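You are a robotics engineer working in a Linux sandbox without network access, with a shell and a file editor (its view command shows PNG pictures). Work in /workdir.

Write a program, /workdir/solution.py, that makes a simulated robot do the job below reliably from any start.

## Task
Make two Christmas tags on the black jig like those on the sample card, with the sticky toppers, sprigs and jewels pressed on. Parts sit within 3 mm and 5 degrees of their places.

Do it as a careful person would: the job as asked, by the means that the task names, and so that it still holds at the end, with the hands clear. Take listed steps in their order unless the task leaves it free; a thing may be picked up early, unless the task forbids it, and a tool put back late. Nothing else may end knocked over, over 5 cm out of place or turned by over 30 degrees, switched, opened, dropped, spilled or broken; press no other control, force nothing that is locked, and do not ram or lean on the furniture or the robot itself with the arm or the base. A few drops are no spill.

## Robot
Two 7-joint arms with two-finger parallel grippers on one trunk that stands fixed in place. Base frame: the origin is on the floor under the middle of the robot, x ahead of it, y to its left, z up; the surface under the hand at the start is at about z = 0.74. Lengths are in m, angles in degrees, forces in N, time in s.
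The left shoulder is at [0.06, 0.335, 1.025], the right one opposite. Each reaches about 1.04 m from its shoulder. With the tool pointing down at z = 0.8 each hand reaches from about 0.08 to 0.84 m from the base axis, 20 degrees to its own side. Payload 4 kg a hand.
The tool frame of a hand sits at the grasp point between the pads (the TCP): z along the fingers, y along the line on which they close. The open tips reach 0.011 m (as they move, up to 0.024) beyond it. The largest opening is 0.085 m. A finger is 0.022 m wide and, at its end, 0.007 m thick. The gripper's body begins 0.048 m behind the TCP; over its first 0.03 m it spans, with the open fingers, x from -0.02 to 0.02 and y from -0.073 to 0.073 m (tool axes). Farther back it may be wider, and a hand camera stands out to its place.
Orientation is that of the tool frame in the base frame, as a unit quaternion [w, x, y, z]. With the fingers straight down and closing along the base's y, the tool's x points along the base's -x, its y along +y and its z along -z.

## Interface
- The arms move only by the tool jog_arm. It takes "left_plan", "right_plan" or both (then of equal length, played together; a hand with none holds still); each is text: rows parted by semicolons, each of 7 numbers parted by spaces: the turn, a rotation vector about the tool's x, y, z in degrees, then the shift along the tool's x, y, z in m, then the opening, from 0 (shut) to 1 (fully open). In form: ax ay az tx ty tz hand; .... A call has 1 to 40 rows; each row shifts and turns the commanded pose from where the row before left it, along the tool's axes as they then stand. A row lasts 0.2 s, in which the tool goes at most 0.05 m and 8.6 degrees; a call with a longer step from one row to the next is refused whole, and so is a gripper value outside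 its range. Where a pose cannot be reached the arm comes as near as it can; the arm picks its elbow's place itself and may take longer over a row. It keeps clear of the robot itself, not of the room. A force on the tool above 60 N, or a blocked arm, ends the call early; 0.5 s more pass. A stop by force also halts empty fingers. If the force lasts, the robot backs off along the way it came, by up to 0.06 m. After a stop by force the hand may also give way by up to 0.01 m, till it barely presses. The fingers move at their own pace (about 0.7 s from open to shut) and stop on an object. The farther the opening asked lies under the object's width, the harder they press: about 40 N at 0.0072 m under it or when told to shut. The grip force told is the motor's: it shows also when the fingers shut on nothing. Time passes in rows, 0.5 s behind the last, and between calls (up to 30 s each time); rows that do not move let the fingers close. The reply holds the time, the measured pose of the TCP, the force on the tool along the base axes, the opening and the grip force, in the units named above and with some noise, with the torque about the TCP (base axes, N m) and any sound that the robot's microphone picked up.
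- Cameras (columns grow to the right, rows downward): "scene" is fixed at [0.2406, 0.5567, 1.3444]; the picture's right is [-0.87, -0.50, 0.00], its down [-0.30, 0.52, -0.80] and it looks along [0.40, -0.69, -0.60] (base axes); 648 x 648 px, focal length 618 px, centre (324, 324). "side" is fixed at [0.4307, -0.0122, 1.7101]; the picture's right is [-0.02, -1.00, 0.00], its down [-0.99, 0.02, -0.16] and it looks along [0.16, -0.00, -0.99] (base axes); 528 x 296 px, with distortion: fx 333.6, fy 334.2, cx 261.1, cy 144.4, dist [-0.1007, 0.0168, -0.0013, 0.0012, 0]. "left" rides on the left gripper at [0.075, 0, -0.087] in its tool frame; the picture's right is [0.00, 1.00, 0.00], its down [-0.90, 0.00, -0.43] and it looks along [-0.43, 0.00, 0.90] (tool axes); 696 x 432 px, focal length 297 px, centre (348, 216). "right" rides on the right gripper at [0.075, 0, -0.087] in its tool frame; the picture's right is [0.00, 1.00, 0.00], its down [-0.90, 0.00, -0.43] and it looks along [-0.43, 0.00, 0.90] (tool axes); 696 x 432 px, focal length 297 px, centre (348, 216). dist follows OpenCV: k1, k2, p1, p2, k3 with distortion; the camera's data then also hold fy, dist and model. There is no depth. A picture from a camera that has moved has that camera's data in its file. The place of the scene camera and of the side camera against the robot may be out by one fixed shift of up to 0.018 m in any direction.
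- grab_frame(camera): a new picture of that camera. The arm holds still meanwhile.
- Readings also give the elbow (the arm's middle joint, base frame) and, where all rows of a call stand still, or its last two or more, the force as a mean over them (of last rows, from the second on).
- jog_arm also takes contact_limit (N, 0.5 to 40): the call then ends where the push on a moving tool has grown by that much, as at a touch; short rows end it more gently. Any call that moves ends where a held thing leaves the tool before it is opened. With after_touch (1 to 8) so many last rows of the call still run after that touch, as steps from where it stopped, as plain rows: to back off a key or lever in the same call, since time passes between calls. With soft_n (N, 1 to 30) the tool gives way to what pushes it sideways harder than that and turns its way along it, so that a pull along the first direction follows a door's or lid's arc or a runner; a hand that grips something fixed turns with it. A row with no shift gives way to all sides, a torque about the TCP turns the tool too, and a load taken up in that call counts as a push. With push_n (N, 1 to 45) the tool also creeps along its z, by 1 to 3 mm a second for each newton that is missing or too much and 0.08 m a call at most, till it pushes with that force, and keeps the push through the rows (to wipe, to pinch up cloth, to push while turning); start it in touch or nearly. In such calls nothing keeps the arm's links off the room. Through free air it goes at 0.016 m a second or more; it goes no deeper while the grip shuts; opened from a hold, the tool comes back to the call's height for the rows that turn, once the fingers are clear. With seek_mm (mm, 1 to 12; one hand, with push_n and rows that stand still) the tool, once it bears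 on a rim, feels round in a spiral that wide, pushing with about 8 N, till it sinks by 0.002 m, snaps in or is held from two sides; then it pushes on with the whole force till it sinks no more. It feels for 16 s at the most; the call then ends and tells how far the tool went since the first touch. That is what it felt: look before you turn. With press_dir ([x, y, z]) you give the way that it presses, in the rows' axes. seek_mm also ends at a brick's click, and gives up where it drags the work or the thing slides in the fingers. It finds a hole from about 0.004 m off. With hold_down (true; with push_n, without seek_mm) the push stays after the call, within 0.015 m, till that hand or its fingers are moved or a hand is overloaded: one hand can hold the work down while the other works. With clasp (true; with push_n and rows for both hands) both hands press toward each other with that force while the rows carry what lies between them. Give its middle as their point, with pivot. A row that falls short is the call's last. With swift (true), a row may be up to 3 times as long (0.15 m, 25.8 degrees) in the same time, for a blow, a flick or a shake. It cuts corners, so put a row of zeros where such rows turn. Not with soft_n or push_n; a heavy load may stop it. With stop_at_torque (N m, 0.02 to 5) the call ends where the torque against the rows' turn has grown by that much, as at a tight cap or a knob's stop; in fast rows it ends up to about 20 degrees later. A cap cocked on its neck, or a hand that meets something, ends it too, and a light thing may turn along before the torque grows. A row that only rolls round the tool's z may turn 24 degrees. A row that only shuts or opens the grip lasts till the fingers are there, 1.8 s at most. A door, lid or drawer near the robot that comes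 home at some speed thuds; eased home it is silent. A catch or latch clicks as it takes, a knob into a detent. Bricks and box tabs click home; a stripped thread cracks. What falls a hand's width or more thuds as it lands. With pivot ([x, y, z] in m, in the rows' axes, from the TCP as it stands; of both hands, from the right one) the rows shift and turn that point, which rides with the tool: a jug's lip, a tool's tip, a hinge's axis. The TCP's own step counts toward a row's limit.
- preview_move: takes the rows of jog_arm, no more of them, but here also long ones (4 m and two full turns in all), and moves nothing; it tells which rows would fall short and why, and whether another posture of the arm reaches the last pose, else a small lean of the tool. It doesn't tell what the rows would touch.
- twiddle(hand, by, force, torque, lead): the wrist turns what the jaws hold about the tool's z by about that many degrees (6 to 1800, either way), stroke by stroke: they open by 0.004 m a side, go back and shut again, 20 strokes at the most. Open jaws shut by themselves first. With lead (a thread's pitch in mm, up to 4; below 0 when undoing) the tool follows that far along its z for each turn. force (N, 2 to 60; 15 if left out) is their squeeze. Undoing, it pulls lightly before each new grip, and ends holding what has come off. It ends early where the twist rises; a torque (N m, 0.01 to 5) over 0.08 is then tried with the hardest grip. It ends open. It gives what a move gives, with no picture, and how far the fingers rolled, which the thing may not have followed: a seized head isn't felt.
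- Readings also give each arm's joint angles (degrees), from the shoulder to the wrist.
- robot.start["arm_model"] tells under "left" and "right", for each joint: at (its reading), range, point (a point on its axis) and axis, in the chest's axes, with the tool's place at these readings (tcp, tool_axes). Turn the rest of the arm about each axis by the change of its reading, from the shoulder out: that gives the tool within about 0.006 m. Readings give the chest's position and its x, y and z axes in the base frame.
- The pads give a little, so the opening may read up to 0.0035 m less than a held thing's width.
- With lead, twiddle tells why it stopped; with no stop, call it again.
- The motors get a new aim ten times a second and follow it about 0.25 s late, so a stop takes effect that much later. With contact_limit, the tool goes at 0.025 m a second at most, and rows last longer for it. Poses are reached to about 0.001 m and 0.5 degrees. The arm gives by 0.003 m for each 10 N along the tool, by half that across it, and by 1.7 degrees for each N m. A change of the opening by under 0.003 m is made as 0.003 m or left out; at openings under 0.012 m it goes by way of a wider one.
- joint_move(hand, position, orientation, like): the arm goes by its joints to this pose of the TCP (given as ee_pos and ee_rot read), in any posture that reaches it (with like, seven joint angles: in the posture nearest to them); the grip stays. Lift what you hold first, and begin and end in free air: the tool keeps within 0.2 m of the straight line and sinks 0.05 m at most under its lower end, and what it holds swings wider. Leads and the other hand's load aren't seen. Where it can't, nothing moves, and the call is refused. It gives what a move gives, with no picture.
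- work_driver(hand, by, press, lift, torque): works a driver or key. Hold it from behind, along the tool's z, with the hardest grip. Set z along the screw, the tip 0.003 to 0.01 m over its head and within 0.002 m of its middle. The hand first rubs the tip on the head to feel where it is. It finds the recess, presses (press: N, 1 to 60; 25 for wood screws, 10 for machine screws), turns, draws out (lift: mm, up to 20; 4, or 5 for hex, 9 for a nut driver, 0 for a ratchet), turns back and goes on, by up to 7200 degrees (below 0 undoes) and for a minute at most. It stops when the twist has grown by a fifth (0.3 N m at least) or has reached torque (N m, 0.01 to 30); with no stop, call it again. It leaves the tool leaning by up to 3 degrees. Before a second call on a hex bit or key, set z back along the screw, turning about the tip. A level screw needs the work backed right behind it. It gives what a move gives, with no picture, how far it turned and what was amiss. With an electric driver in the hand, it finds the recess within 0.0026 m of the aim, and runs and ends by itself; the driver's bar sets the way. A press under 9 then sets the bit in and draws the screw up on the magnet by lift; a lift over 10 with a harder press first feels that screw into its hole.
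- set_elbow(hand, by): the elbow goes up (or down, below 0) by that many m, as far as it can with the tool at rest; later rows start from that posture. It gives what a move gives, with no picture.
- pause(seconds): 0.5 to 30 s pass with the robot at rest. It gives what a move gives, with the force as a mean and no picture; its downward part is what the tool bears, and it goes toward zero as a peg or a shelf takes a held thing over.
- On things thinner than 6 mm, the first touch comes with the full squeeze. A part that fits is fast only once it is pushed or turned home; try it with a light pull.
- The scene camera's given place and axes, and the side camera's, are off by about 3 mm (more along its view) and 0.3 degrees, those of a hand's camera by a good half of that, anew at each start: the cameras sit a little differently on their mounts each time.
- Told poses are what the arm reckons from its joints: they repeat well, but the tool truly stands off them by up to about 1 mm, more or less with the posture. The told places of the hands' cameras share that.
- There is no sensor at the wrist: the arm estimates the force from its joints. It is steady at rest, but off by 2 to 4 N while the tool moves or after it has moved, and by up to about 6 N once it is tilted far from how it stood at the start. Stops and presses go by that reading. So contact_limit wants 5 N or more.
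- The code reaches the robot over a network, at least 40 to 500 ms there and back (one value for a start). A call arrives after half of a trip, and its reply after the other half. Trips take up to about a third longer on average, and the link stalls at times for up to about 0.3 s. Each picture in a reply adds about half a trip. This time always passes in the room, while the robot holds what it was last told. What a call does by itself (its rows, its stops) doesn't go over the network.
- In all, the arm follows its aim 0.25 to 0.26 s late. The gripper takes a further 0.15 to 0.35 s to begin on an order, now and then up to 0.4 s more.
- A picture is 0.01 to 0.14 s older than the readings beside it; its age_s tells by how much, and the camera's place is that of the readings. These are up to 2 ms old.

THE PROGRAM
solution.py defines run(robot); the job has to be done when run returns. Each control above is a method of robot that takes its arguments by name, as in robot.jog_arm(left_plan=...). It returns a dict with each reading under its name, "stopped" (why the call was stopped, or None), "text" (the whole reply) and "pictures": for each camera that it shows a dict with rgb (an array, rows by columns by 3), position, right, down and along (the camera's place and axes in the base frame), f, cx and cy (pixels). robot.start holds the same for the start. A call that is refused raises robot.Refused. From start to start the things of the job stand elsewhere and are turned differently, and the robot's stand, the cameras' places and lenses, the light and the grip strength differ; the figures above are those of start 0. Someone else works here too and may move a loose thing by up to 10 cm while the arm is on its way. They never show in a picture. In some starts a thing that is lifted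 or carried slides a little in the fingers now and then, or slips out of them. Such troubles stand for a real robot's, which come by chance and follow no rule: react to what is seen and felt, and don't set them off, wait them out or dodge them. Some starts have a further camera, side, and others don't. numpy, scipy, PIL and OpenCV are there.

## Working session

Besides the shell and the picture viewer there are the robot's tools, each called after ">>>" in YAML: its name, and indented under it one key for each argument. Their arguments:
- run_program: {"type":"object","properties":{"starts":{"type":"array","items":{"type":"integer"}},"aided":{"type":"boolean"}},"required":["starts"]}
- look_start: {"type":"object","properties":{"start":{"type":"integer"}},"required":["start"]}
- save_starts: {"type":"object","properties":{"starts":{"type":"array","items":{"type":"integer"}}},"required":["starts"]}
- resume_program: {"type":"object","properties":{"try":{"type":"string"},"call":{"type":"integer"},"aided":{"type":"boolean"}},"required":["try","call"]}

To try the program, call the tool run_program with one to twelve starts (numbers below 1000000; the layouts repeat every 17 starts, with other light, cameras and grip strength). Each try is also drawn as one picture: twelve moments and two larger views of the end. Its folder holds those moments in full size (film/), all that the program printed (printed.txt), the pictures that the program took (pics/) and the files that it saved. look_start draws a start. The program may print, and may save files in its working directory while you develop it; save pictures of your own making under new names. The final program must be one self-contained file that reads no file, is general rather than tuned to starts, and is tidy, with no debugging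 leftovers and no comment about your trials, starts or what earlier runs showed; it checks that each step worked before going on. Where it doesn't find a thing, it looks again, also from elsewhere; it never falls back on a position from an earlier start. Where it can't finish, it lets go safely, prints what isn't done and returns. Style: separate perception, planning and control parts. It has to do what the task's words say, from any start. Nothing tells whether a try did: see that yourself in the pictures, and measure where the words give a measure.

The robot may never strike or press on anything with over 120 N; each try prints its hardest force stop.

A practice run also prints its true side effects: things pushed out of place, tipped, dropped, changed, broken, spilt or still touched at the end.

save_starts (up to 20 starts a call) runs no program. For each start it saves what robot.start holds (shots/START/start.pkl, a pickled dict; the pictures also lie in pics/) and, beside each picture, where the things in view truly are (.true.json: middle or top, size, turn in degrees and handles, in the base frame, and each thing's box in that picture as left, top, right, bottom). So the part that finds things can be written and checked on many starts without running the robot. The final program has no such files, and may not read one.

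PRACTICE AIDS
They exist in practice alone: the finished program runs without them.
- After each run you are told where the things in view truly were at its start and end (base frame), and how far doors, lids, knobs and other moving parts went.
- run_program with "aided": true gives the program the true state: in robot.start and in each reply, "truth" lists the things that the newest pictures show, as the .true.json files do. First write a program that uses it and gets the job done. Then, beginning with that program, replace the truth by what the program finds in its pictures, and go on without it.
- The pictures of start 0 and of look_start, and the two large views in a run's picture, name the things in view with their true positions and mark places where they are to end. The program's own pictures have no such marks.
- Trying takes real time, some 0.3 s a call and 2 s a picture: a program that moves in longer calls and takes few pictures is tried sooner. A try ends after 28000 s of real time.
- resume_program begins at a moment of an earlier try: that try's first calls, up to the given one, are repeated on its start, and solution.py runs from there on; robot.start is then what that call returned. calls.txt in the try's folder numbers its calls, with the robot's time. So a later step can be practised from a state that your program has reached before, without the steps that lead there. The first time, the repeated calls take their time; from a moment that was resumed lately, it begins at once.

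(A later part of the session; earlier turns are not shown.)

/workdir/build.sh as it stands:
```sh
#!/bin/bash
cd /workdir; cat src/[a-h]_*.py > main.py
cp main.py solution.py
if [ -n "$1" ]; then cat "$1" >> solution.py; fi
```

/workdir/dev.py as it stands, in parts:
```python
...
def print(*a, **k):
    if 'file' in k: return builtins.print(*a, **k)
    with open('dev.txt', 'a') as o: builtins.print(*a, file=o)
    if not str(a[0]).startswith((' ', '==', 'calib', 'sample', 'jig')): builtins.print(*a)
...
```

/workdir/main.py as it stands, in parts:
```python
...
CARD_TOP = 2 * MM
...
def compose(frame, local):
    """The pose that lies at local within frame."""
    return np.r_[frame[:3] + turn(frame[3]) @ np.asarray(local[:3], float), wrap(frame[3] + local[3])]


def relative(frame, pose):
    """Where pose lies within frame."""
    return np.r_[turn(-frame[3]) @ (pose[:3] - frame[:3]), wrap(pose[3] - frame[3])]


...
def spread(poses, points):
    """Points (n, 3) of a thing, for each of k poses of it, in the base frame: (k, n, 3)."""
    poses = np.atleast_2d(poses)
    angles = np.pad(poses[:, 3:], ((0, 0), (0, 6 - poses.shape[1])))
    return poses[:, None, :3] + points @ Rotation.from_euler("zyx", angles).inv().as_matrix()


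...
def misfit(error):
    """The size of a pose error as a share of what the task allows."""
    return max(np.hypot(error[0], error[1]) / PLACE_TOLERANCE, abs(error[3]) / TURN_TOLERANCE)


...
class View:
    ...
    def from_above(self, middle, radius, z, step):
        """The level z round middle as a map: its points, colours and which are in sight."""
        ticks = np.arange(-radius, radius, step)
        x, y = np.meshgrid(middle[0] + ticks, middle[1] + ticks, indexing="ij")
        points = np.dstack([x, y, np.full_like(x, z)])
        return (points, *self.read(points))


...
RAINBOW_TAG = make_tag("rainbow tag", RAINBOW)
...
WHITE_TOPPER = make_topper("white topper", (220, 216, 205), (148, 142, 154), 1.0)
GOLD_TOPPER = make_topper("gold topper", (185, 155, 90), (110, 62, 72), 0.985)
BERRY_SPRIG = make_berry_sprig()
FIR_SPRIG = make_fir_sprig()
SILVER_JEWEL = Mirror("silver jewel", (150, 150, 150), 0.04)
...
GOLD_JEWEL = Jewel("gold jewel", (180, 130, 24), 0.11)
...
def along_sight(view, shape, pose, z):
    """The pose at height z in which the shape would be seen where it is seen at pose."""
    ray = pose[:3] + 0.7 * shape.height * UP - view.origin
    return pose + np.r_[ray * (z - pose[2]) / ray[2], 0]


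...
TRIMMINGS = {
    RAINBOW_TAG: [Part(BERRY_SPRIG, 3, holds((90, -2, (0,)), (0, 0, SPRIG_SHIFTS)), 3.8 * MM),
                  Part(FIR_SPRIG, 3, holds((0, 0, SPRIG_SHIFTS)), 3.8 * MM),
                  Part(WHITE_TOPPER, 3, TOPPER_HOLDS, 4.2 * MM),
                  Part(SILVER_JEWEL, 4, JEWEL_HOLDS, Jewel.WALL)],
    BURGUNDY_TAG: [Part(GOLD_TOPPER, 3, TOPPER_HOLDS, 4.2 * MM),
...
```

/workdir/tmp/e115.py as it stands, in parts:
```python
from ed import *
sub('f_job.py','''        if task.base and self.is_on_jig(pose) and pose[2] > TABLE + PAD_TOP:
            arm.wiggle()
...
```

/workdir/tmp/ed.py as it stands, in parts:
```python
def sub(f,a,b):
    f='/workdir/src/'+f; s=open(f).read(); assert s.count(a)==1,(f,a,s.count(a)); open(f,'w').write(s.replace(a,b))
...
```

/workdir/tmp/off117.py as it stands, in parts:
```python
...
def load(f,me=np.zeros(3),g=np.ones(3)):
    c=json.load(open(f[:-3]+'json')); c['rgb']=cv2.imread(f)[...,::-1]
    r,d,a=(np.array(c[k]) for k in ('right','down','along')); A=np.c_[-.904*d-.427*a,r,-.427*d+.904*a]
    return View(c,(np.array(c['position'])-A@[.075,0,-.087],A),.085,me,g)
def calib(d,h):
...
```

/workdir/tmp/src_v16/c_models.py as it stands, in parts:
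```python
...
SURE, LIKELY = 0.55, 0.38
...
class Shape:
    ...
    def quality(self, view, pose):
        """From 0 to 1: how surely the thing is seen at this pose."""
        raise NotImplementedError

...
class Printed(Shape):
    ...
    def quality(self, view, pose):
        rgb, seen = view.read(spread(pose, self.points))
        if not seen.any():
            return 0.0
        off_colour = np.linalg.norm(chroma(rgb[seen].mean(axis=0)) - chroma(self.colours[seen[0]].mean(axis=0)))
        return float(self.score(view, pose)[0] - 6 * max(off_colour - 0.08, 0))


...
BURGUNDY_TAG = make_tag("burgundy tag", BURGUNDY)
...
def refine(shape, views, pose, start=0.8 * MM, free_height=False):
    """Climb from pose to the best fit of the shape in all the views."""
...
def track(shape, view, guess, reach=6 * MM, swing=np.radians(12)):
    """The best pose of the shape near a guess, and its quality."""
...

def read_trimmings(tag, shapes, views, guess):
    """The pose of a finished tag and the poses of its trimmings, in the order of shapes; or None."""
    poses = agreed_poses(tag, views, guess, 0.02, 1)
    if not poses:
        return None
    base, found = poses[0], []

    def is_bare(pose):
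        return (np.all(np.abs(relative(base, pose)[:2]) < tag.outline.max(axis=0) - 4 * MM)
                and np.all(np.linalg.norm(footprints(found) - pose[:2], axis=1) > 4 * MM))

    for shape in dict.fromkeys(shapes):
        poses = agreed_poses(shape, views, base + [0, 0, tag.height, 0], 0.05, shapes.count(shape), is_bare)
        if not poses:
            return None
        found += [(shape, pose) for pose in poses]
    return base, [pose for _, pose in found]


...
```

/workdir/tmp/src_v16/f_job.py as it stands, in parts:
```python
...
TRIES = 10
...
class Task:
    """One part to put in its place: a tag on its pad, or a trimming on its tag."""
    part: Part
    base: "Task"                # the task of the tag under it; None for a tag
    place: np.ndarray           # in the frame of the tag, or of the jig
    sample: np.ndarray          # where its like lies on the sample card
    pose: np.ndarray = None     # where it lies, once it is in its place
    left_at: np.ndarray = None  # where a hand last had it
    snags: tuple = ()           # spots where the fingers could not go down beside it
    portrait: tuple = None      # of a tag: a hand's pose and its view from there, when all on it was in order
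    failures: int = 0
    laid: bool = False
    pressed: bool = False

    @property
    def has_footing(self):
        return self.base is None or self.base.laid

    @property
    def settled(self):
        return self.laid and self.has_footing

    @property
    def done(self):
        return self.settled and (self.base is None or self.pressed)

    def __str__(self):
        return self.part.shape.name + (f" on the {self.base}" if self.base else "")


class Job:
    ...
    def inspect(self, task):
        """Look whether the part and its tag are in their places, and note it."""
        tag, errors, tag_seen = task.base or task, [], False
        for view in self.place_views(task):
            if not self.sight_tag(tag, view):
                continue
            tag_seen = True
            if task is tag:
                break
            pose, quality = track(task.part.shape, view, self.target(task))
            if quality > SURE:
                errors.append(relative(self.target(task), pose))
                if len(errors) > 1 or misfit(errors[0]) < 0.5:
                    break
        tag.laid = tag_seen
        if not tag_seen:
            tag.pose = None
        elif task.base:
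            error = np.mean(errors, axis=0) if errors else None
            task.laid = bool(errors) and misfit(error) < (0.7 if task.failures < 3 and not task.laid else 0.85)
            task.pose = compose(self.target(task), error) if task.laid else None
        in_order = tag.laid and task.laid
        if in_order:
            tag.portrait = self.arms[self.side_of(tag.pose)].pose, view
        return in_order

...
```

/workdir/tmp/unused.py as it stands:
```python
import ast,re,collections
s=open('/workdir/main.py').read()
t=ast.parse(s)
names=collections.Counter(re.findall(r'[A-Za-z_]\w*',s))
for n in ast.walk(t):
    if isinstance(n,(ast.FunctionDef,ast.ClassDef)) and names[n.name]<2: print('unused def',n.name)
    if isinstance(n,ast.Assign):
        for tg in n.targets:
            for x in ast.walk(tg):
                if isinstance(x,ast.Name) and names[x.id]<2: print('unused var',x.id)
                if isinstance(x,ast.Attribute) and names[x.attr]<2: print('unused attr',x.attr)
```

```bash
cd /workdir && sed -n 92,158p src/c_models.py; sed -n 321,388p src/c_models.py; nproc; cat py; cat > tmp/o2.py <<'E'
import sys; sys.path.insert(0,'/workdir/tmp')
from off117 import *
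R=pickle.load(open('tmp/off117.pkl','rb'))
np.set_printoptions(linewidth=200,suppress=True,precision=1)
for d,o in R.items():
    s=d[5:]
    for h in ('right','left'):
        m=np.mean([q[h]['read'][:,0] for q in R.values() if h in q],0)
        if h in o: s+='  %s all %.1f per %s dz %s'%(h,(o[h]['read'][:,0]-m).mean()*1e3,np.median(o[h]['per'][:,:,0]-m,1)*1e3,np.array(o[h]['dz'])*1e3)
    print(s)
T=[]
for d in ('runs/117_start120','runs/117_start122','runs/117_start121'):
    fs,k,me,g,jig=calib(d,'right'); views=[load(f,me,g) for f in fs[k+1:k+4]]
    p=refine(BURGUNDY_TAG,views,track(BURGUNDY_TAG,views[2],compose(jig,[.166,-.043,CARD_TOP,0]))[0]); row=[]
    for v in views:
        pts,rgb,_=v.from_above(p,.06,p[2]+.002,.0002); im=np.clip(rgb[::-1,::-1,::-1]*1.3,0,255).astype('u1').copy()
        for q in spread(p,np.pad(BURGUNDY_TAG.outline,((0,0),(0,1))))[0][::8]: cv2.circle(im,(int(299-(q[1]-p[1])/.0002),int(299-(q[0]-p[0])/.0002)),1,(0,255,0),-1)
        row.append(im[:,130:470])
    T.append(np.hstack(row))
cv2.imwrite('tmp/o2.png',np.hstack(T[::2]))
E
OMP_NUM_THREADS=1 OPENBLAS_NUM_THREADS=1 ./py tmp/o2.py
```

```text
class Edged(Shape):
    """A thing known by its edges: rows of x, y, z, the outward normal's x and y, and the
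    depth of a wall under the edge that looks like the top."""
    least_seen = 0.3

    def __init__(self, name, drawing, height, edges):
        super().__init__(name, drawing, height)
        self.edges = edges
        self.normals = np.pad(edges[:, 3:5], ((0, 0), (0, 1)))

    def edge(self, inner, outer):
        return contrast(inner, outer)

    def _strength(self, view, poses, width, shift=0.0):
        """Contrast across each edge, moved outward by shift, and whether it is in sight."""
        points = spread(poses, self.edges[:, :3])
        normals = spread(poses, self.edges[:, :3] + self.normals) - points
        faces_camera = ((view.origin - points) * normals).sum(axis=-1) > 0
        points[..., 2] -= faces_camera * self.edges[:, 5]
        return self._across(view, points + shift * normals, width * normals)

    def _across(self, view, points, steps):
        inner, inner_seen = view.read(points - steps)
        outer, outer_seen = view.read(points + steps)
        return self.edge(inner, outer), inner_seen & outer_seen

    def score(self, view, poses, blur):
        width = max(blur, np.linalg.norm(view.origin - np.atleast_2d(poses)[0, :3]) / view.focal)
        strength, seen = self._strength(view, poses, width)
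        return weighted_mean(strength, seen) * np.minimum(seen.mean(axis=1) / self.least_seen, 1)

    def quality(self, view, pose):
        """The share of the edges that are stronger than what lies just beside them."""
        width = 1.2 * np.linalg.norm(view.origin - pose[:3]) / view.focal
        strength, seen = self._strength(view, pose, width)
        beside = np.maximum(*(self._strength(view, pose, width, side * 3 * width)[0] for side in (-1, 1)))
        sharp = (strength > beside) & (strength > 0.2)
        return float(weighted_mean(sharp, seen)[0] * min(seen.mean() / self.least_seen, 1))


class Cutout(Edged):
    """A thing known by how its outline stands out from the ground."""

    def template(self, yaw):
        """The thing within a neutral border."""
        colours, mask = super().template(yaw)
        colours[~mask] = 100
        return colours, ndimage.binary_dilation(mask, iterations=4)


class Tinted(Cutout):
    """A thing known by its outline and by the hues just inside that."""
    map_step = 1.5 * MM

    def features(self, rgb):
        return chroma(rgb)

    def edge(self, inner, outer):
        return colour_contrast(inner, outer)

    def quality(self, view, pose):
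        border = self.edges[:, :3] - 3.5 * MM * self.normals
        rgb, seen = view.read(spread(pose, border))
        alike = np.linalg.norm(chroma(rgb) - chroma(self.drawing.colours(border[:, :2] / MM)), axis=-1) < 0.17
        return super().quality(view, pose) * np.interp(weighted_mean(alike, seen)[0], [0.6, 0.85], [0, 1])


def circle_edges(middle, radius, z, count):
    angles = np.arange(count) * 2 * np.pi / count
    normals = np.c_[np.cos(angles), np.sin(angles)]
    return np.c_[middle + radius * normals, np.full(count, z), normals, np.zeros(count)]


def polygon_edges(corners, z, wall):
    """Edge samples along a polygon (mm, anticlockwise), leaving out its rounded corners."""
    corners, rows = np.array(corners, float) * MM, []
    for start, end in zip(corners, np.roll(corners, -1, axis=0)):
        length = np.linalg.norm(end - start)
        along = (end - start) / length
        rows += [[*(start + s * along), z, along[1], -along[0], wall]
                 for s in np.linspace(2.5 * MM, length - 2.5 * MM, int(length / MM))]
    return np.array(rows)


def outline_edges(outline, z):
    """Edge samples at the points of an outline."""
    along = np.roll(outline, -1, axis=0) - np.roll(outline, 1, axis=0)
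    normals = along[:, ::-1] * [1, -1] / np.linalg.norm(along, axis=1, keepdims=True)
    normals *= np.sign((normals * outline).sum())
    return np.c_[outline, np.full(len(outline), z), normals, np.zeros(len(outline))]


def rectangle(y, half_x, half_y):
    return [(half_x, y - half_y), (half_x, y + half_y), (-half_x, y + half_y), (-half_x, y - half_y)]


def block(x, y, half_x, half_y, top):
    """Points that cover the top (m) of a block whose place and size are in mm."""
    ticks = [MM * np.linspace(middle - half, middle + half, half + 1) for middle, half in ((x, half_x), (y, half_y))]
    return np.array(list(itertools.product(*ticks, [top])))


TAG_CORNERS = [(53, -14), (53, 14), (37.5, 29), (-53, 29), (-53, -29), (37.5, -29)]
PAD_COLOUR = (122, 126, 128)
BURGUNDY = [(110, 28, 42)]
RAINBOW = [(175, 115, 162), (152, 110, 147), (122, 102, 127), (104, 117, 126), (105, 139, 129), (122, 153, 109),
           (163, 163, 95), (179, 146, 92), (182, 133, 107), (180, 117, 119), (195, 125, 134)]
JOY_SCRIPT = [
    [(13.9, 12.6), (4.1, 12.1), (-10.0, 11.1), (-19.8, 13.6), (-23.0, 18.6), (-19.5, 21.6), (-13.6, 18.4),
     (-8.9, 12.6), (-1.6, 4.4)],
    [(-2.1, 3.7), (-1.4, 5.0), (13.5, 6.0), (14.8, 2.1), (6.7, 0.0), (-0.1, 0.5), (-2.3, 2.5)],
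    [(1.6, -1.3), (4.9, -4.8)],
    [(19.6, -3.8), (16.2, -4.5), (7.7, -4.4), (4.4, -8.0), (7.8, -11.3)],
    [(23.2, -9.8), (17.2, -9.9), (3.4, -11.7), (-9.5, -9.7), (-12.8, -4.6), (-8.5, -1.9), (-1.4, -7.4),
     (1.3, -10.9), (13.2, -20.8), (20.4, -20.3), (22.2, -17.7)]]


def draw_tag(drawing, bands, x=0, y=0):
    """A tag whose colour runs through the bands from its foot to its hole."""
    blank = Drawing(drawing.half * drawing.STEP)
    blank.polygon((1, 1, 1), np.add(TAG_CORNERS, (x, y)))
    rows, columns = np.nonzero(blank.mask)
    along = (rows - drawing.half) * drawing.STEP - x
    for channel, values in enumerate(np.transpose(bands)):
        drawing.rgb[rows, columns, channel] = np.interp(along, np.linspace(-50, 50, len(bands)), values)


def make_tag(name, bands):
    drawing = Drawing(70)
    draw_tag(drawing, bands)
    hole = circle_edges((PAD_PINS[0, 0], 0), 2.85 * MM, 2 * MM, 16)
    return Tinted(name, drawing, 2 * MM, np.vstack([polygon_edges(TAG_CORNERS, 2 * MM, 2 * MM), hole]))


def make_topper(name, script, sheet, scale):
2
#!/bin/bash
cd /workdir; PYTHONPATH=$PYTHONPATH:/workdir exec python3 "$@"
092_start66  right all -0.1 per [-0.7 -0.   0.2] dz [-4.8 -2.2 -3.1]  left all 0.1 per [ 0.1  0.3 -0.1] dz [-1.2 -1.  -1.4]
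092_start67  right all -0.2 per [-0.8  1.4 -0.1] dz [-4.6 -2.3 -3.8]  left all 0.1 per [ 0.2 -0.1 -0. ] dz [-0.7 -1.  -1.1]
092_start68  right all 0.1 per [-1.5 -0.   0.1] dz [-3.2 -1.5 -2.8]  left all -0.1 per [ 0.1 -0.3 -0.1] dz [-0.9 -0.7 -0.8]
092_start69  right all 0.2 per [-0.7  1.2  0.2] dz [-2.5 -1.9 -2.4]  left all 0.2 per [ 0.1  0.7 -0.1] dz [-2.2 -0.8 -1.4]
092_start70  right all -0.2 per [-1. -0.  0.] dz [-2.5 -1.4 -3.2]  left all -0.0 per [ 0.1  0.7 -0.4] dz [-1.7 -1.  -1.1]
092_start72  right all -0.1 per [-1.1 -0.1  0. ] dz [-2.9 -2.2 -3.2]  left all 0.2 per [ 0.2  0.9 -0.3] dz [-2.1 -1.  -1.8]
092_start73  right all 0.0 per [-1.  -0.1  0.1] dz [-3.3 -2.1 -3.2]  left all 0.0 per [-0.1  0.1  0.1] dz [-0.6 -0.8 -1.4]
092_start78  right all 0.2 per [-0.7  1.1  0.4] dz [-2.1 -1.5 -1.9]  left all 0.1 per [ 0.1  0.1 -0. ] dz [-0.6 -0.3 -1.2]
092_start79  right all -0.3 per [-1.2 -0.1  0. ] dz [-2.8 -1.7 -2.5]  left all -0.1 per [ 0.3 -0.3 -0.2] dz [-0.8 -1.3 -1.5]
092_start81  right all -0.1 per [-0.8  0.7  0.1] dz [-2.5 -1.3 -1.8]  left all 0.1 per [0.1 0.2 0.1] dz [-0.7 -0.3 -0.5]
111_start106  right all -0.2 per [-1.  -0.4 -0. ] dz [-3.5 -2.9 -4.2]  left all 0.3 per [ 0.   0.8 -0. ] dz [-0.9 -0.8 -1.3]
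111_start115  right all 0.2 per [-0.4  1.5  0.1] dz [-4.2 -2.2 -3.1]  left all -0.2 per [-0.2 -0.1 -0.5] dz [-1.6 -0.5 -1. ]
111_start83  right all 0.1 per [-0.7  0.   0.3] dz [-3.5 -1.  -2.3]  left all 0.1 per [ 0.1  0.4 -0.2] dz [-1.7 -1.1 -1.2]
111_start86  right all -0.2 per [-0.9  1.6 -0.2] dz [-4.  -2.3 -3.4]  left all 0.2 per [ 0.1 -0.  -0.2] dz [-1.6 -0.3 -0.9]
111_start88  right all 0.2 per [-0.8  1.1  0.3] dz [-2.5 -0.9 -2.2]  left all 0.2 per [ 0.1  1.2 -0. ] dz [-1.4 -1.4 -2. ]
111_start91  right all -0.1 per [-1.2 -0.  -0. ] dz [-2.6 -1.3 -2.3]  left all -0.2 per [ 0.  -0.1 -0.2] dz [-1.7 -0.9 -1.5]
111_start93  right all -0.0 per [-1.  -0.   0.2] dz [-3.  -1.6 -2.3]  left all 0.1 per [-0.   0.1 -0.1] dz [-0.8 -0.8 -1. ]
111_start94  right all -0.1 per [-1.1 -0.1  0. ] dz [-2.6 -1.5 -2.5]  left all -0.0 per [0.  0.  0.1] dz [-1.  -0.4 -1. ]
111_start97  right all -0.1 per [-1.  -0.   0.1] dz [-3.7 -2.5 -3.8]  left all -0.0 per [ 0.2 -0.  -0.1] dz [-0.6 -0.6 -1. ]
111_start99  right all -0.1 per [-1.1 -0.1 -0. ] dz [-4.  -2.1 -3.4]  left all -0.1 per [ 0.  -0.  -0.1] dz [-1.2 -0.6 -1.3]
117_start116  right all -0.2 per [-0.9 -0.1 -0. ] dz [-2.  -1.8 -2.5]  left all -0.0 per [ 0.1 -0.1 -0.1] dz [-1.3 -1.2 -1.7]
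117_start117  right all -0.0 per [-0.7 -0.1  0.3] dz [-4.7 -2.2 -2.9]  left all -0.3 per [0.1 0.4 0.2] dz [-1.1 -0.7 -1.1]
117_start118  right all 0.0 per [-0.8  2.4  0.2] dz [-3.9 -2.  -2.8]  left all -0.5 per [ 0.  -0.5 -0.9] dz [-0.4 -0.3 -1.2]
117_start119  right all -0.2 per [-0.9 -0.2 -0.1] dz [-4.1 -2.2 -3.4]  left all 0.1 per [ 0.2  0.6 -0. ] dz [-1.4 -1.2 -1.4]
117_start120  right all 1.1 per [-0.7  1.7 -0.1] dz [-4.5 -2.5 -3.5]  left all 0.2 per [-0.   0.7  0.1] dz [-1.  -0.8 -1.3]
117_start121  right all -0.4 per [-1.1 -0.2  0.1] dz [-2.4 -2.3 -2.6]  left all -0.3 per [ 0.1 -0.4 -0.5] dz [-1.3 -1.1 -1.6]
117_start122  right all 0.5 per [-0.8  1.5  0.1] dz [-5.  -1.6 -3.5]  left all 0.1 per [ 0.   0.5 -0.4] dz [-2.5 -0.5 -1.1]
117_start123  right all -0.0 per [-0.9 -0.1  0. ] dz [-4.1 -2.3 -4.3]  left all -0.2 per [ 0.4  1.  -0. ] dz [-1.2 -1.1 -1.2]
117_start124  right all -0.1 per [-0.9 -0.1 -0.1] dz [-4.  -2.2 -3.8]  left all -0.1 per [ 0.2 -0.1 -0.1] dz [-1.3 -1.2 -1.8]
117_start125  right all -0.0 per [-1.2  0.1  0.1] dz [-2.3 -1.4 -2.1]  left all -0.1 per [ 0.2 -0.1  0. ] dz [-0.3 -0.9 -1.1]
```

View /workdir/tmp/o2.png

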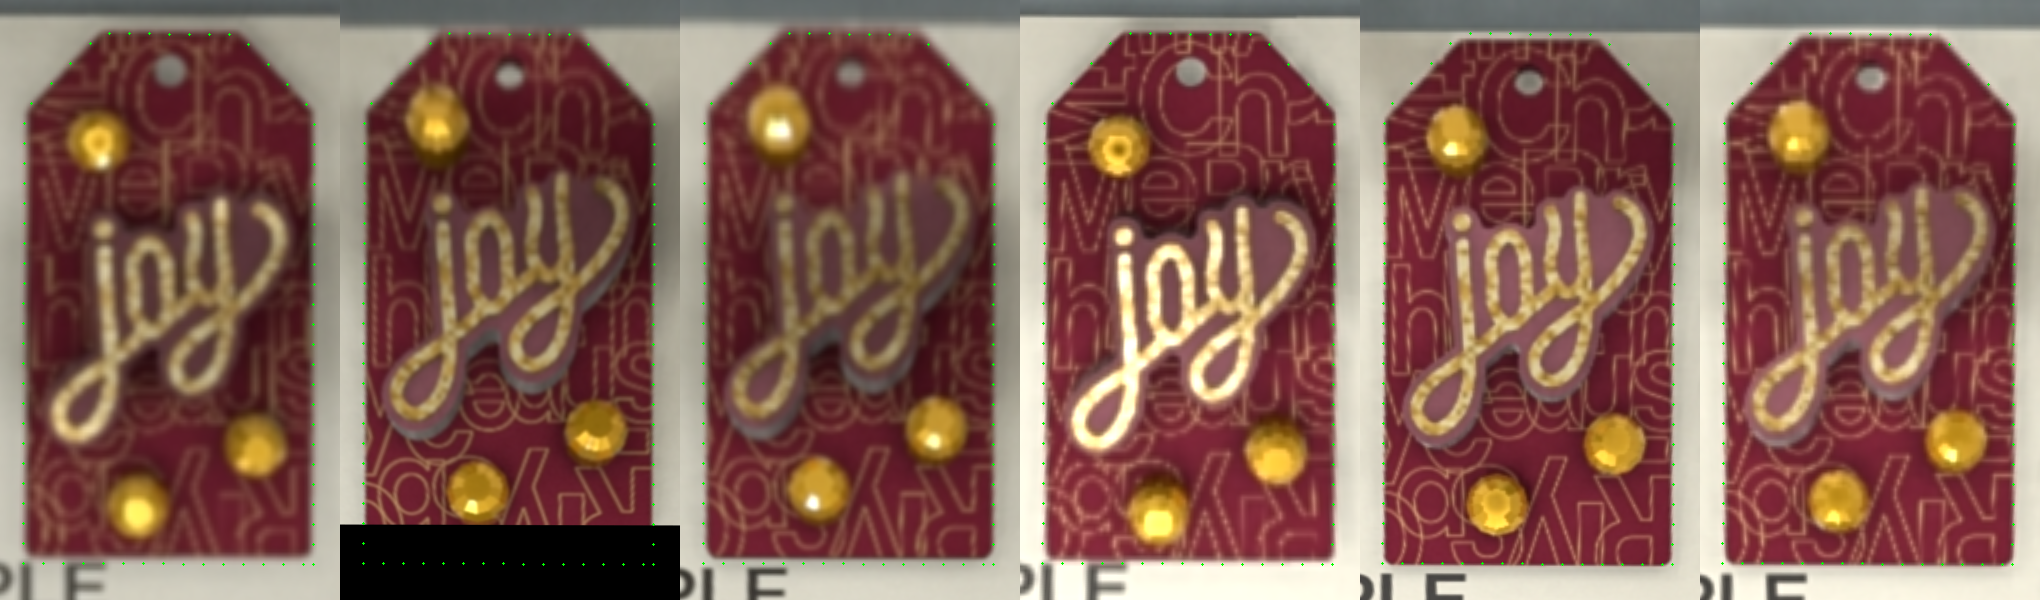

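```bash
cd /workdir && cat > tmp/o3.py <<'E'
import sys; sys.path.insert(0,'/workdir/tmp')
from off117 import *
cv2.setNumThreads(1)
R=pickle.load(open('tmp/off117.pkl','rb'))
np.set_printoptions(linewidth=200,suppress=True,precision=2)
def go(d):
    out={}
    for h,side,tag,shapes in (('right',-1,BURGUNDY_TAG,[GOLD_JEWEL,GOLD_JEWEL,GOLD_TOPPER,GOLD_JEWEL]),('left',1,RAINBOW_TAG,[BERRY_SPRIG,SILVER_JEWEL,WHITE_TOPPER,FIR_SPRIG])):
        fs,k,me,g,jig=calib(d,h); views=[load(f,me,g) for f in fs[k+1:k+4]]
        base=refine(tag,views,track(tag,views[2],compose(jig,[.166,side*.043,CARD_TOP,0]),swing=.04)[0])
        ps=[refine(s,views,compose(base,p)) for s,p in zip(shapes,R[d][h]['read'])]
        bs=[along_sight(v,tag,refine(tag,[v],base,free_height=True),base[2]) for v in views]
        per=np.array([[relative(b,refine(s,[v],p)) for s,p in zip(shapes,ps)] for v,b in zip(views,bs)])
        out[h]=dict(old=R[d][h]['read'],A=per[[0,2]].mean(0),B=np.median(per,0),M=per.mean(0),v0=per[0],v1=per[1],v2=per[2],C=np.array([relative(np.mean(bs,0),p) for p in ps]))
    return out
O=Pool(2).map(go,list(R))
for h in ('right','left'):
    for k in O[0][h]:
        A=np.array([o[h][k][:,:2].ravel()*1e3 for o in O]); W=np.degrees([o[h][k][:,3] for o in O])
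        print(h,k,'mean',A.mean(0).round(1),'sd',A.std(0)[::2],'max',np.abs(A-A.mean(0)).max().round(2),'yaw',W.mean(0).round(1),np.abs(W-W.mean(0)).max().round(1))
E
time OMP_NUM_THREADS=1 OPENBLAS_NUM_THREADS=1 ./py tmp/o3.py
```

```text
right old mean [-40.8   6.1 -28.6 -17.1  -4.3   0.3  31.4  14.2] sd [0.28 0.34 0.24 0.35] max 1.33 yaw [ 0.   0.  -1.1  0. ] 0.2
right A mean [-41.1   6.1 -29.1 -17.1  -4.2   0.3  31.1  14.1] sd [0.25 0.27 0.09 0.32] max 0.72 yaw [-0.  -0.  -1.1 -0. ] 0.2
right B mean [-40.5   6.1 -28.4 -17.1  -4.1   0.3  31.8  14.1] sd [0.22 0.24 0.11 0.31] max 0.87 yaw [-0.  -0.  -1.1 -0. ] 0.2
right M mean [-40.9   6.1 -28.8 -17.1  -4.1   0.3  31.3  14.1] sd [0.22 0.25 0.08 0.29] max 0.74 yaw [-0.  -0.  -1.1 -0. ] 0.2
right v0 mean [-42.    6.  -30.  -17.1  -4.3   0.3  30.3  14.1] sd [0.36 0.35 0.11 0.3 ] max 0.76 yaw [-0.  -0.  -1.1 -0. ] 0.3
right v1 mean [-40.5   6.1 -28.3 -17.2  -4.    0.3  31.9  14.2] sd [0.23 0.24 0.14 0.3 ] max 0.77 yaw [-0.  -0.  -1.2 -0. ] 0.2
right v2 mean [-40.2   6.1 -28.2 -17.1  -4.1   0.3  31.9  14.1] sd [0.21 0.23 0.13 0.37] max 0.86 yaw [-0.  -0.  -1.1 -0. ] 0.2
right C mean [-40.7   6.1 -28.5 -17.1  -4.1   0.3  31.5  14.2] sd [0.26 0.27 0.1  0.32] max 0.91 yaw [-0.  -0.  -1.1 -0. ] 0.2
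left old mean [-40.9   8.3 -30.9 -18.   -4.3  -0.   30.7   3.2] sd [0.21 0.22 0.16 0.18] max 0.62 yaw [-0.1  0.  -0.1  8. ] 0.5
left A mean [-40.9   8.3 -31.  -18.1  -4.2  -0.   30.7   3.2] sd [0.17 0.16 0.12 0.11] max 0.39 yaw [ 0.   0.  -0.1  8. ] 0.3
left B mean [-40.9   8.3 -30.9 -18.   -4.2  -0.   30.7   3.2] sd [0.18 0.19 0.15 0.11] max 0.6 yaw [ 0.   0.  -0.1  8. ] 0.3
left M mean [-40.9   8.3 -30.9 -18.   -4.2  -0.   30.7   3.2] sd [0.18 0.17 0.12 0.1 ] max 0.42 yaw [ 0.   0.  -0.1  8. ] 0.2
left v0 mean [-40.8   8.3 -31.  -18.1  -4.1  -0.   30.7   3.3] sd [0.13 0.12 0.13 0.14] max 0.34 yaw [ 0.  0. -0.  8.] 0.4
left v1 mean [-40.9   8.3 -30.8 -18.   -4.2  -0.   30.7   3.2] sd [0.27 0.24 0.2  0.18] max 0.7 yaw [-0.   0.  -0.1  8. ] 0.4
left v2 mean [-41.    8.3 -30.9 -18.   -4.3   0.   30.7   3.2] sd [0.24 0.26 0.2  0.2 ] max 0.61 yaw [-0.   0.1 -0.1  8. ] 0.4
left C mean [-40.9   8.3 -30.8 -18.   -4.2  -0.   30.7   3.2] sd [0.19 0.2  0.13 0.15] max 0.5 yaw [-0.   0.  -0.1  8. ] 0.4
real	1m1.166s
user	1m45.673s
sys	0m7.249s
```

```bash
cd /workdir && cat > tmp/e116.py <<'E'
from ed import *
sub('c_models.py','''def read_trimmings(tag, shapes, views, guess):''','''def place_on(tag, base, shape, pose, views):
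    """Where a shape near pose lies within a tag near base, as the mean of the views that show it.
    Blur makes a dark tag look smaller than it is, so its height is left free to find its middle."""
    places = []
    for view in views:
        if shape.quality(view, pose) > LIKELY:
            frame = along_sight(view, tag, refine(tag, [view], base, free_height=True), base[2])
            places.append(relative(frame, refine(shape, [view], pose)))
    return np.mean(places, axis=0)


def read_trimmings(tag, shapes, views, guess):''')
sub('c_models.py','''    return base, [pose for _, pose in found]''','''    return base, [compose(base, place_on(tag, base, shape, pose, views)) for shape, pose in found]''')
sub('f_job.py','''misfit(error) < (0.7 if task.failures < 3 and not task.laid else 0.85)''','''misfit(error) < task.allowed_misfit''')
sub('f_job.py','''    def __str__(self):
        return self.part''','''    @property
    def allowed_misfit(self):
        """Least for a part that is just laid, since pressing may yet shift it; most as the tries run out."""
        if self.failures > TRIES / 2:
            return 0.85
        return 0.75 if self.laid or self.failures > 2 else 0.62

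    def __str__(self):
        return self.part''')
E
./py tmp/e116.py && ./build.sh && awk 'length>120' src/*.py; cat > tmp/o4.py <<'E'
import sys; sys.path.insert(0,'/workdir/tmp')
from off117 import *
cv2.setNumThreads(1)
R=pickle.load(open('tmp/off117.pkl','rb'))
np.set_printoptions(linewidth=200,suppress=True,precision=2)
def go(d):
    out={}
    for h,side,tag,shapes in (('right',-1,BURGUNDY_TAG,[GOLD_JEWEL,GOLD_JEWEL,GOLD_TOPPER,GOLD_JEWEL]),('left',1,RAINBOW_TAG,[BERRY_SPRIG,SILVER_JEWEL,WHITE_TOPPER,FIR_SPRIG])):
        fs,k,me,g,jig=calib(d,h); views=[load(f,me,g) for f in fs[k+1:k+4]]
        base=refine(tag,views,track(tag,views[2],compose(jig,[.166,side*.043,CARD_TOP,0]),swing=.04)[0])
        ps=[refine(s,views,compose(base,p)) for s,p in zip(shapes,R[d][h]['read'])]
        out[h]=np.array([place_on(tag,base,s,p,views) for s,p in zip(shapes,ps)])
        if d.endswith('120'):
            b,p=read_trimmings(tag,[q.shape for q in TRIMMINGS[tag]],views,base); print(h,np.array([relative(b,q) for q in p])*[1e3,1e3,1e3,57.3],flush=True)
    return out
O=Pool(2).map(go,list(R))
for h in ('right','left'):
    A=np.array([o[h][:,:2].ravel()*1e3 for o in O]); W=np.degrees([o[h][:,3] for o in O])
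    print(h,'mean',A.mean(0).round(1),'sd',A.std(0)[::2],'max',np.abs(A-A.mean(0)).max(0).round(2),'yaw',W.mean(0).round(1),np.abs(W-W.mean(0)).max().round(1))
E
time OMP_NUM_THREADS=1 OPENBLAS_NUM_THREADS=1 ./py tmp/o4.py
```

```text
right [[ -4.04   0.22   2.    -1.02]
 [-40.59   6.07   2.     0.05]
 [-28.47 -17.01   2.     0.05]
 [ 31.49  13.97   2.     0.05]]
left [[-40.78   8.26   2.    -0.01]
 [ 30.71   3.2    2.     7.95]
 [ -4.15  -0.05   2.    -0.04]
 [-30.81 -18.04   2.     0.05]]
right mean [-40.9   6.1 -28.8 -17.1  -4.1   0.3  31.4  14.1] sd [0.22 0.25 0.08 0.3 ] max [0.47 0.12 0.57 0.22 0.19 0.1  0.72 0.18] yaw [-0.  -0.  -1.1 -0. ] 0.2
left mean [-40.9   8.3 -30.9 -18.   -4.2  -0.   30.7   3.2] sd [0.18 0.17 0.12 0.11] max [0.42 0.12 0.36 0.32 0.28 0.06 0.24 0.08] yaw [ 0.   0.  -0.1  8. ] 0.2
real	1m24.998s
user	2m23.596s
sys	0m6.497s
```

```bash
cd /workdir && ./build.sh && ./py tmp/unused.py; grep -n "truth\|experiment\|open(" solution.py; cp solution.py tmp/solution_v17.py; rm -rf tmp/src_v17; cp -r src tmp/src_v17; ./py -c "import solution; print('ok')"
```

```text
unused def __str__
ok
```

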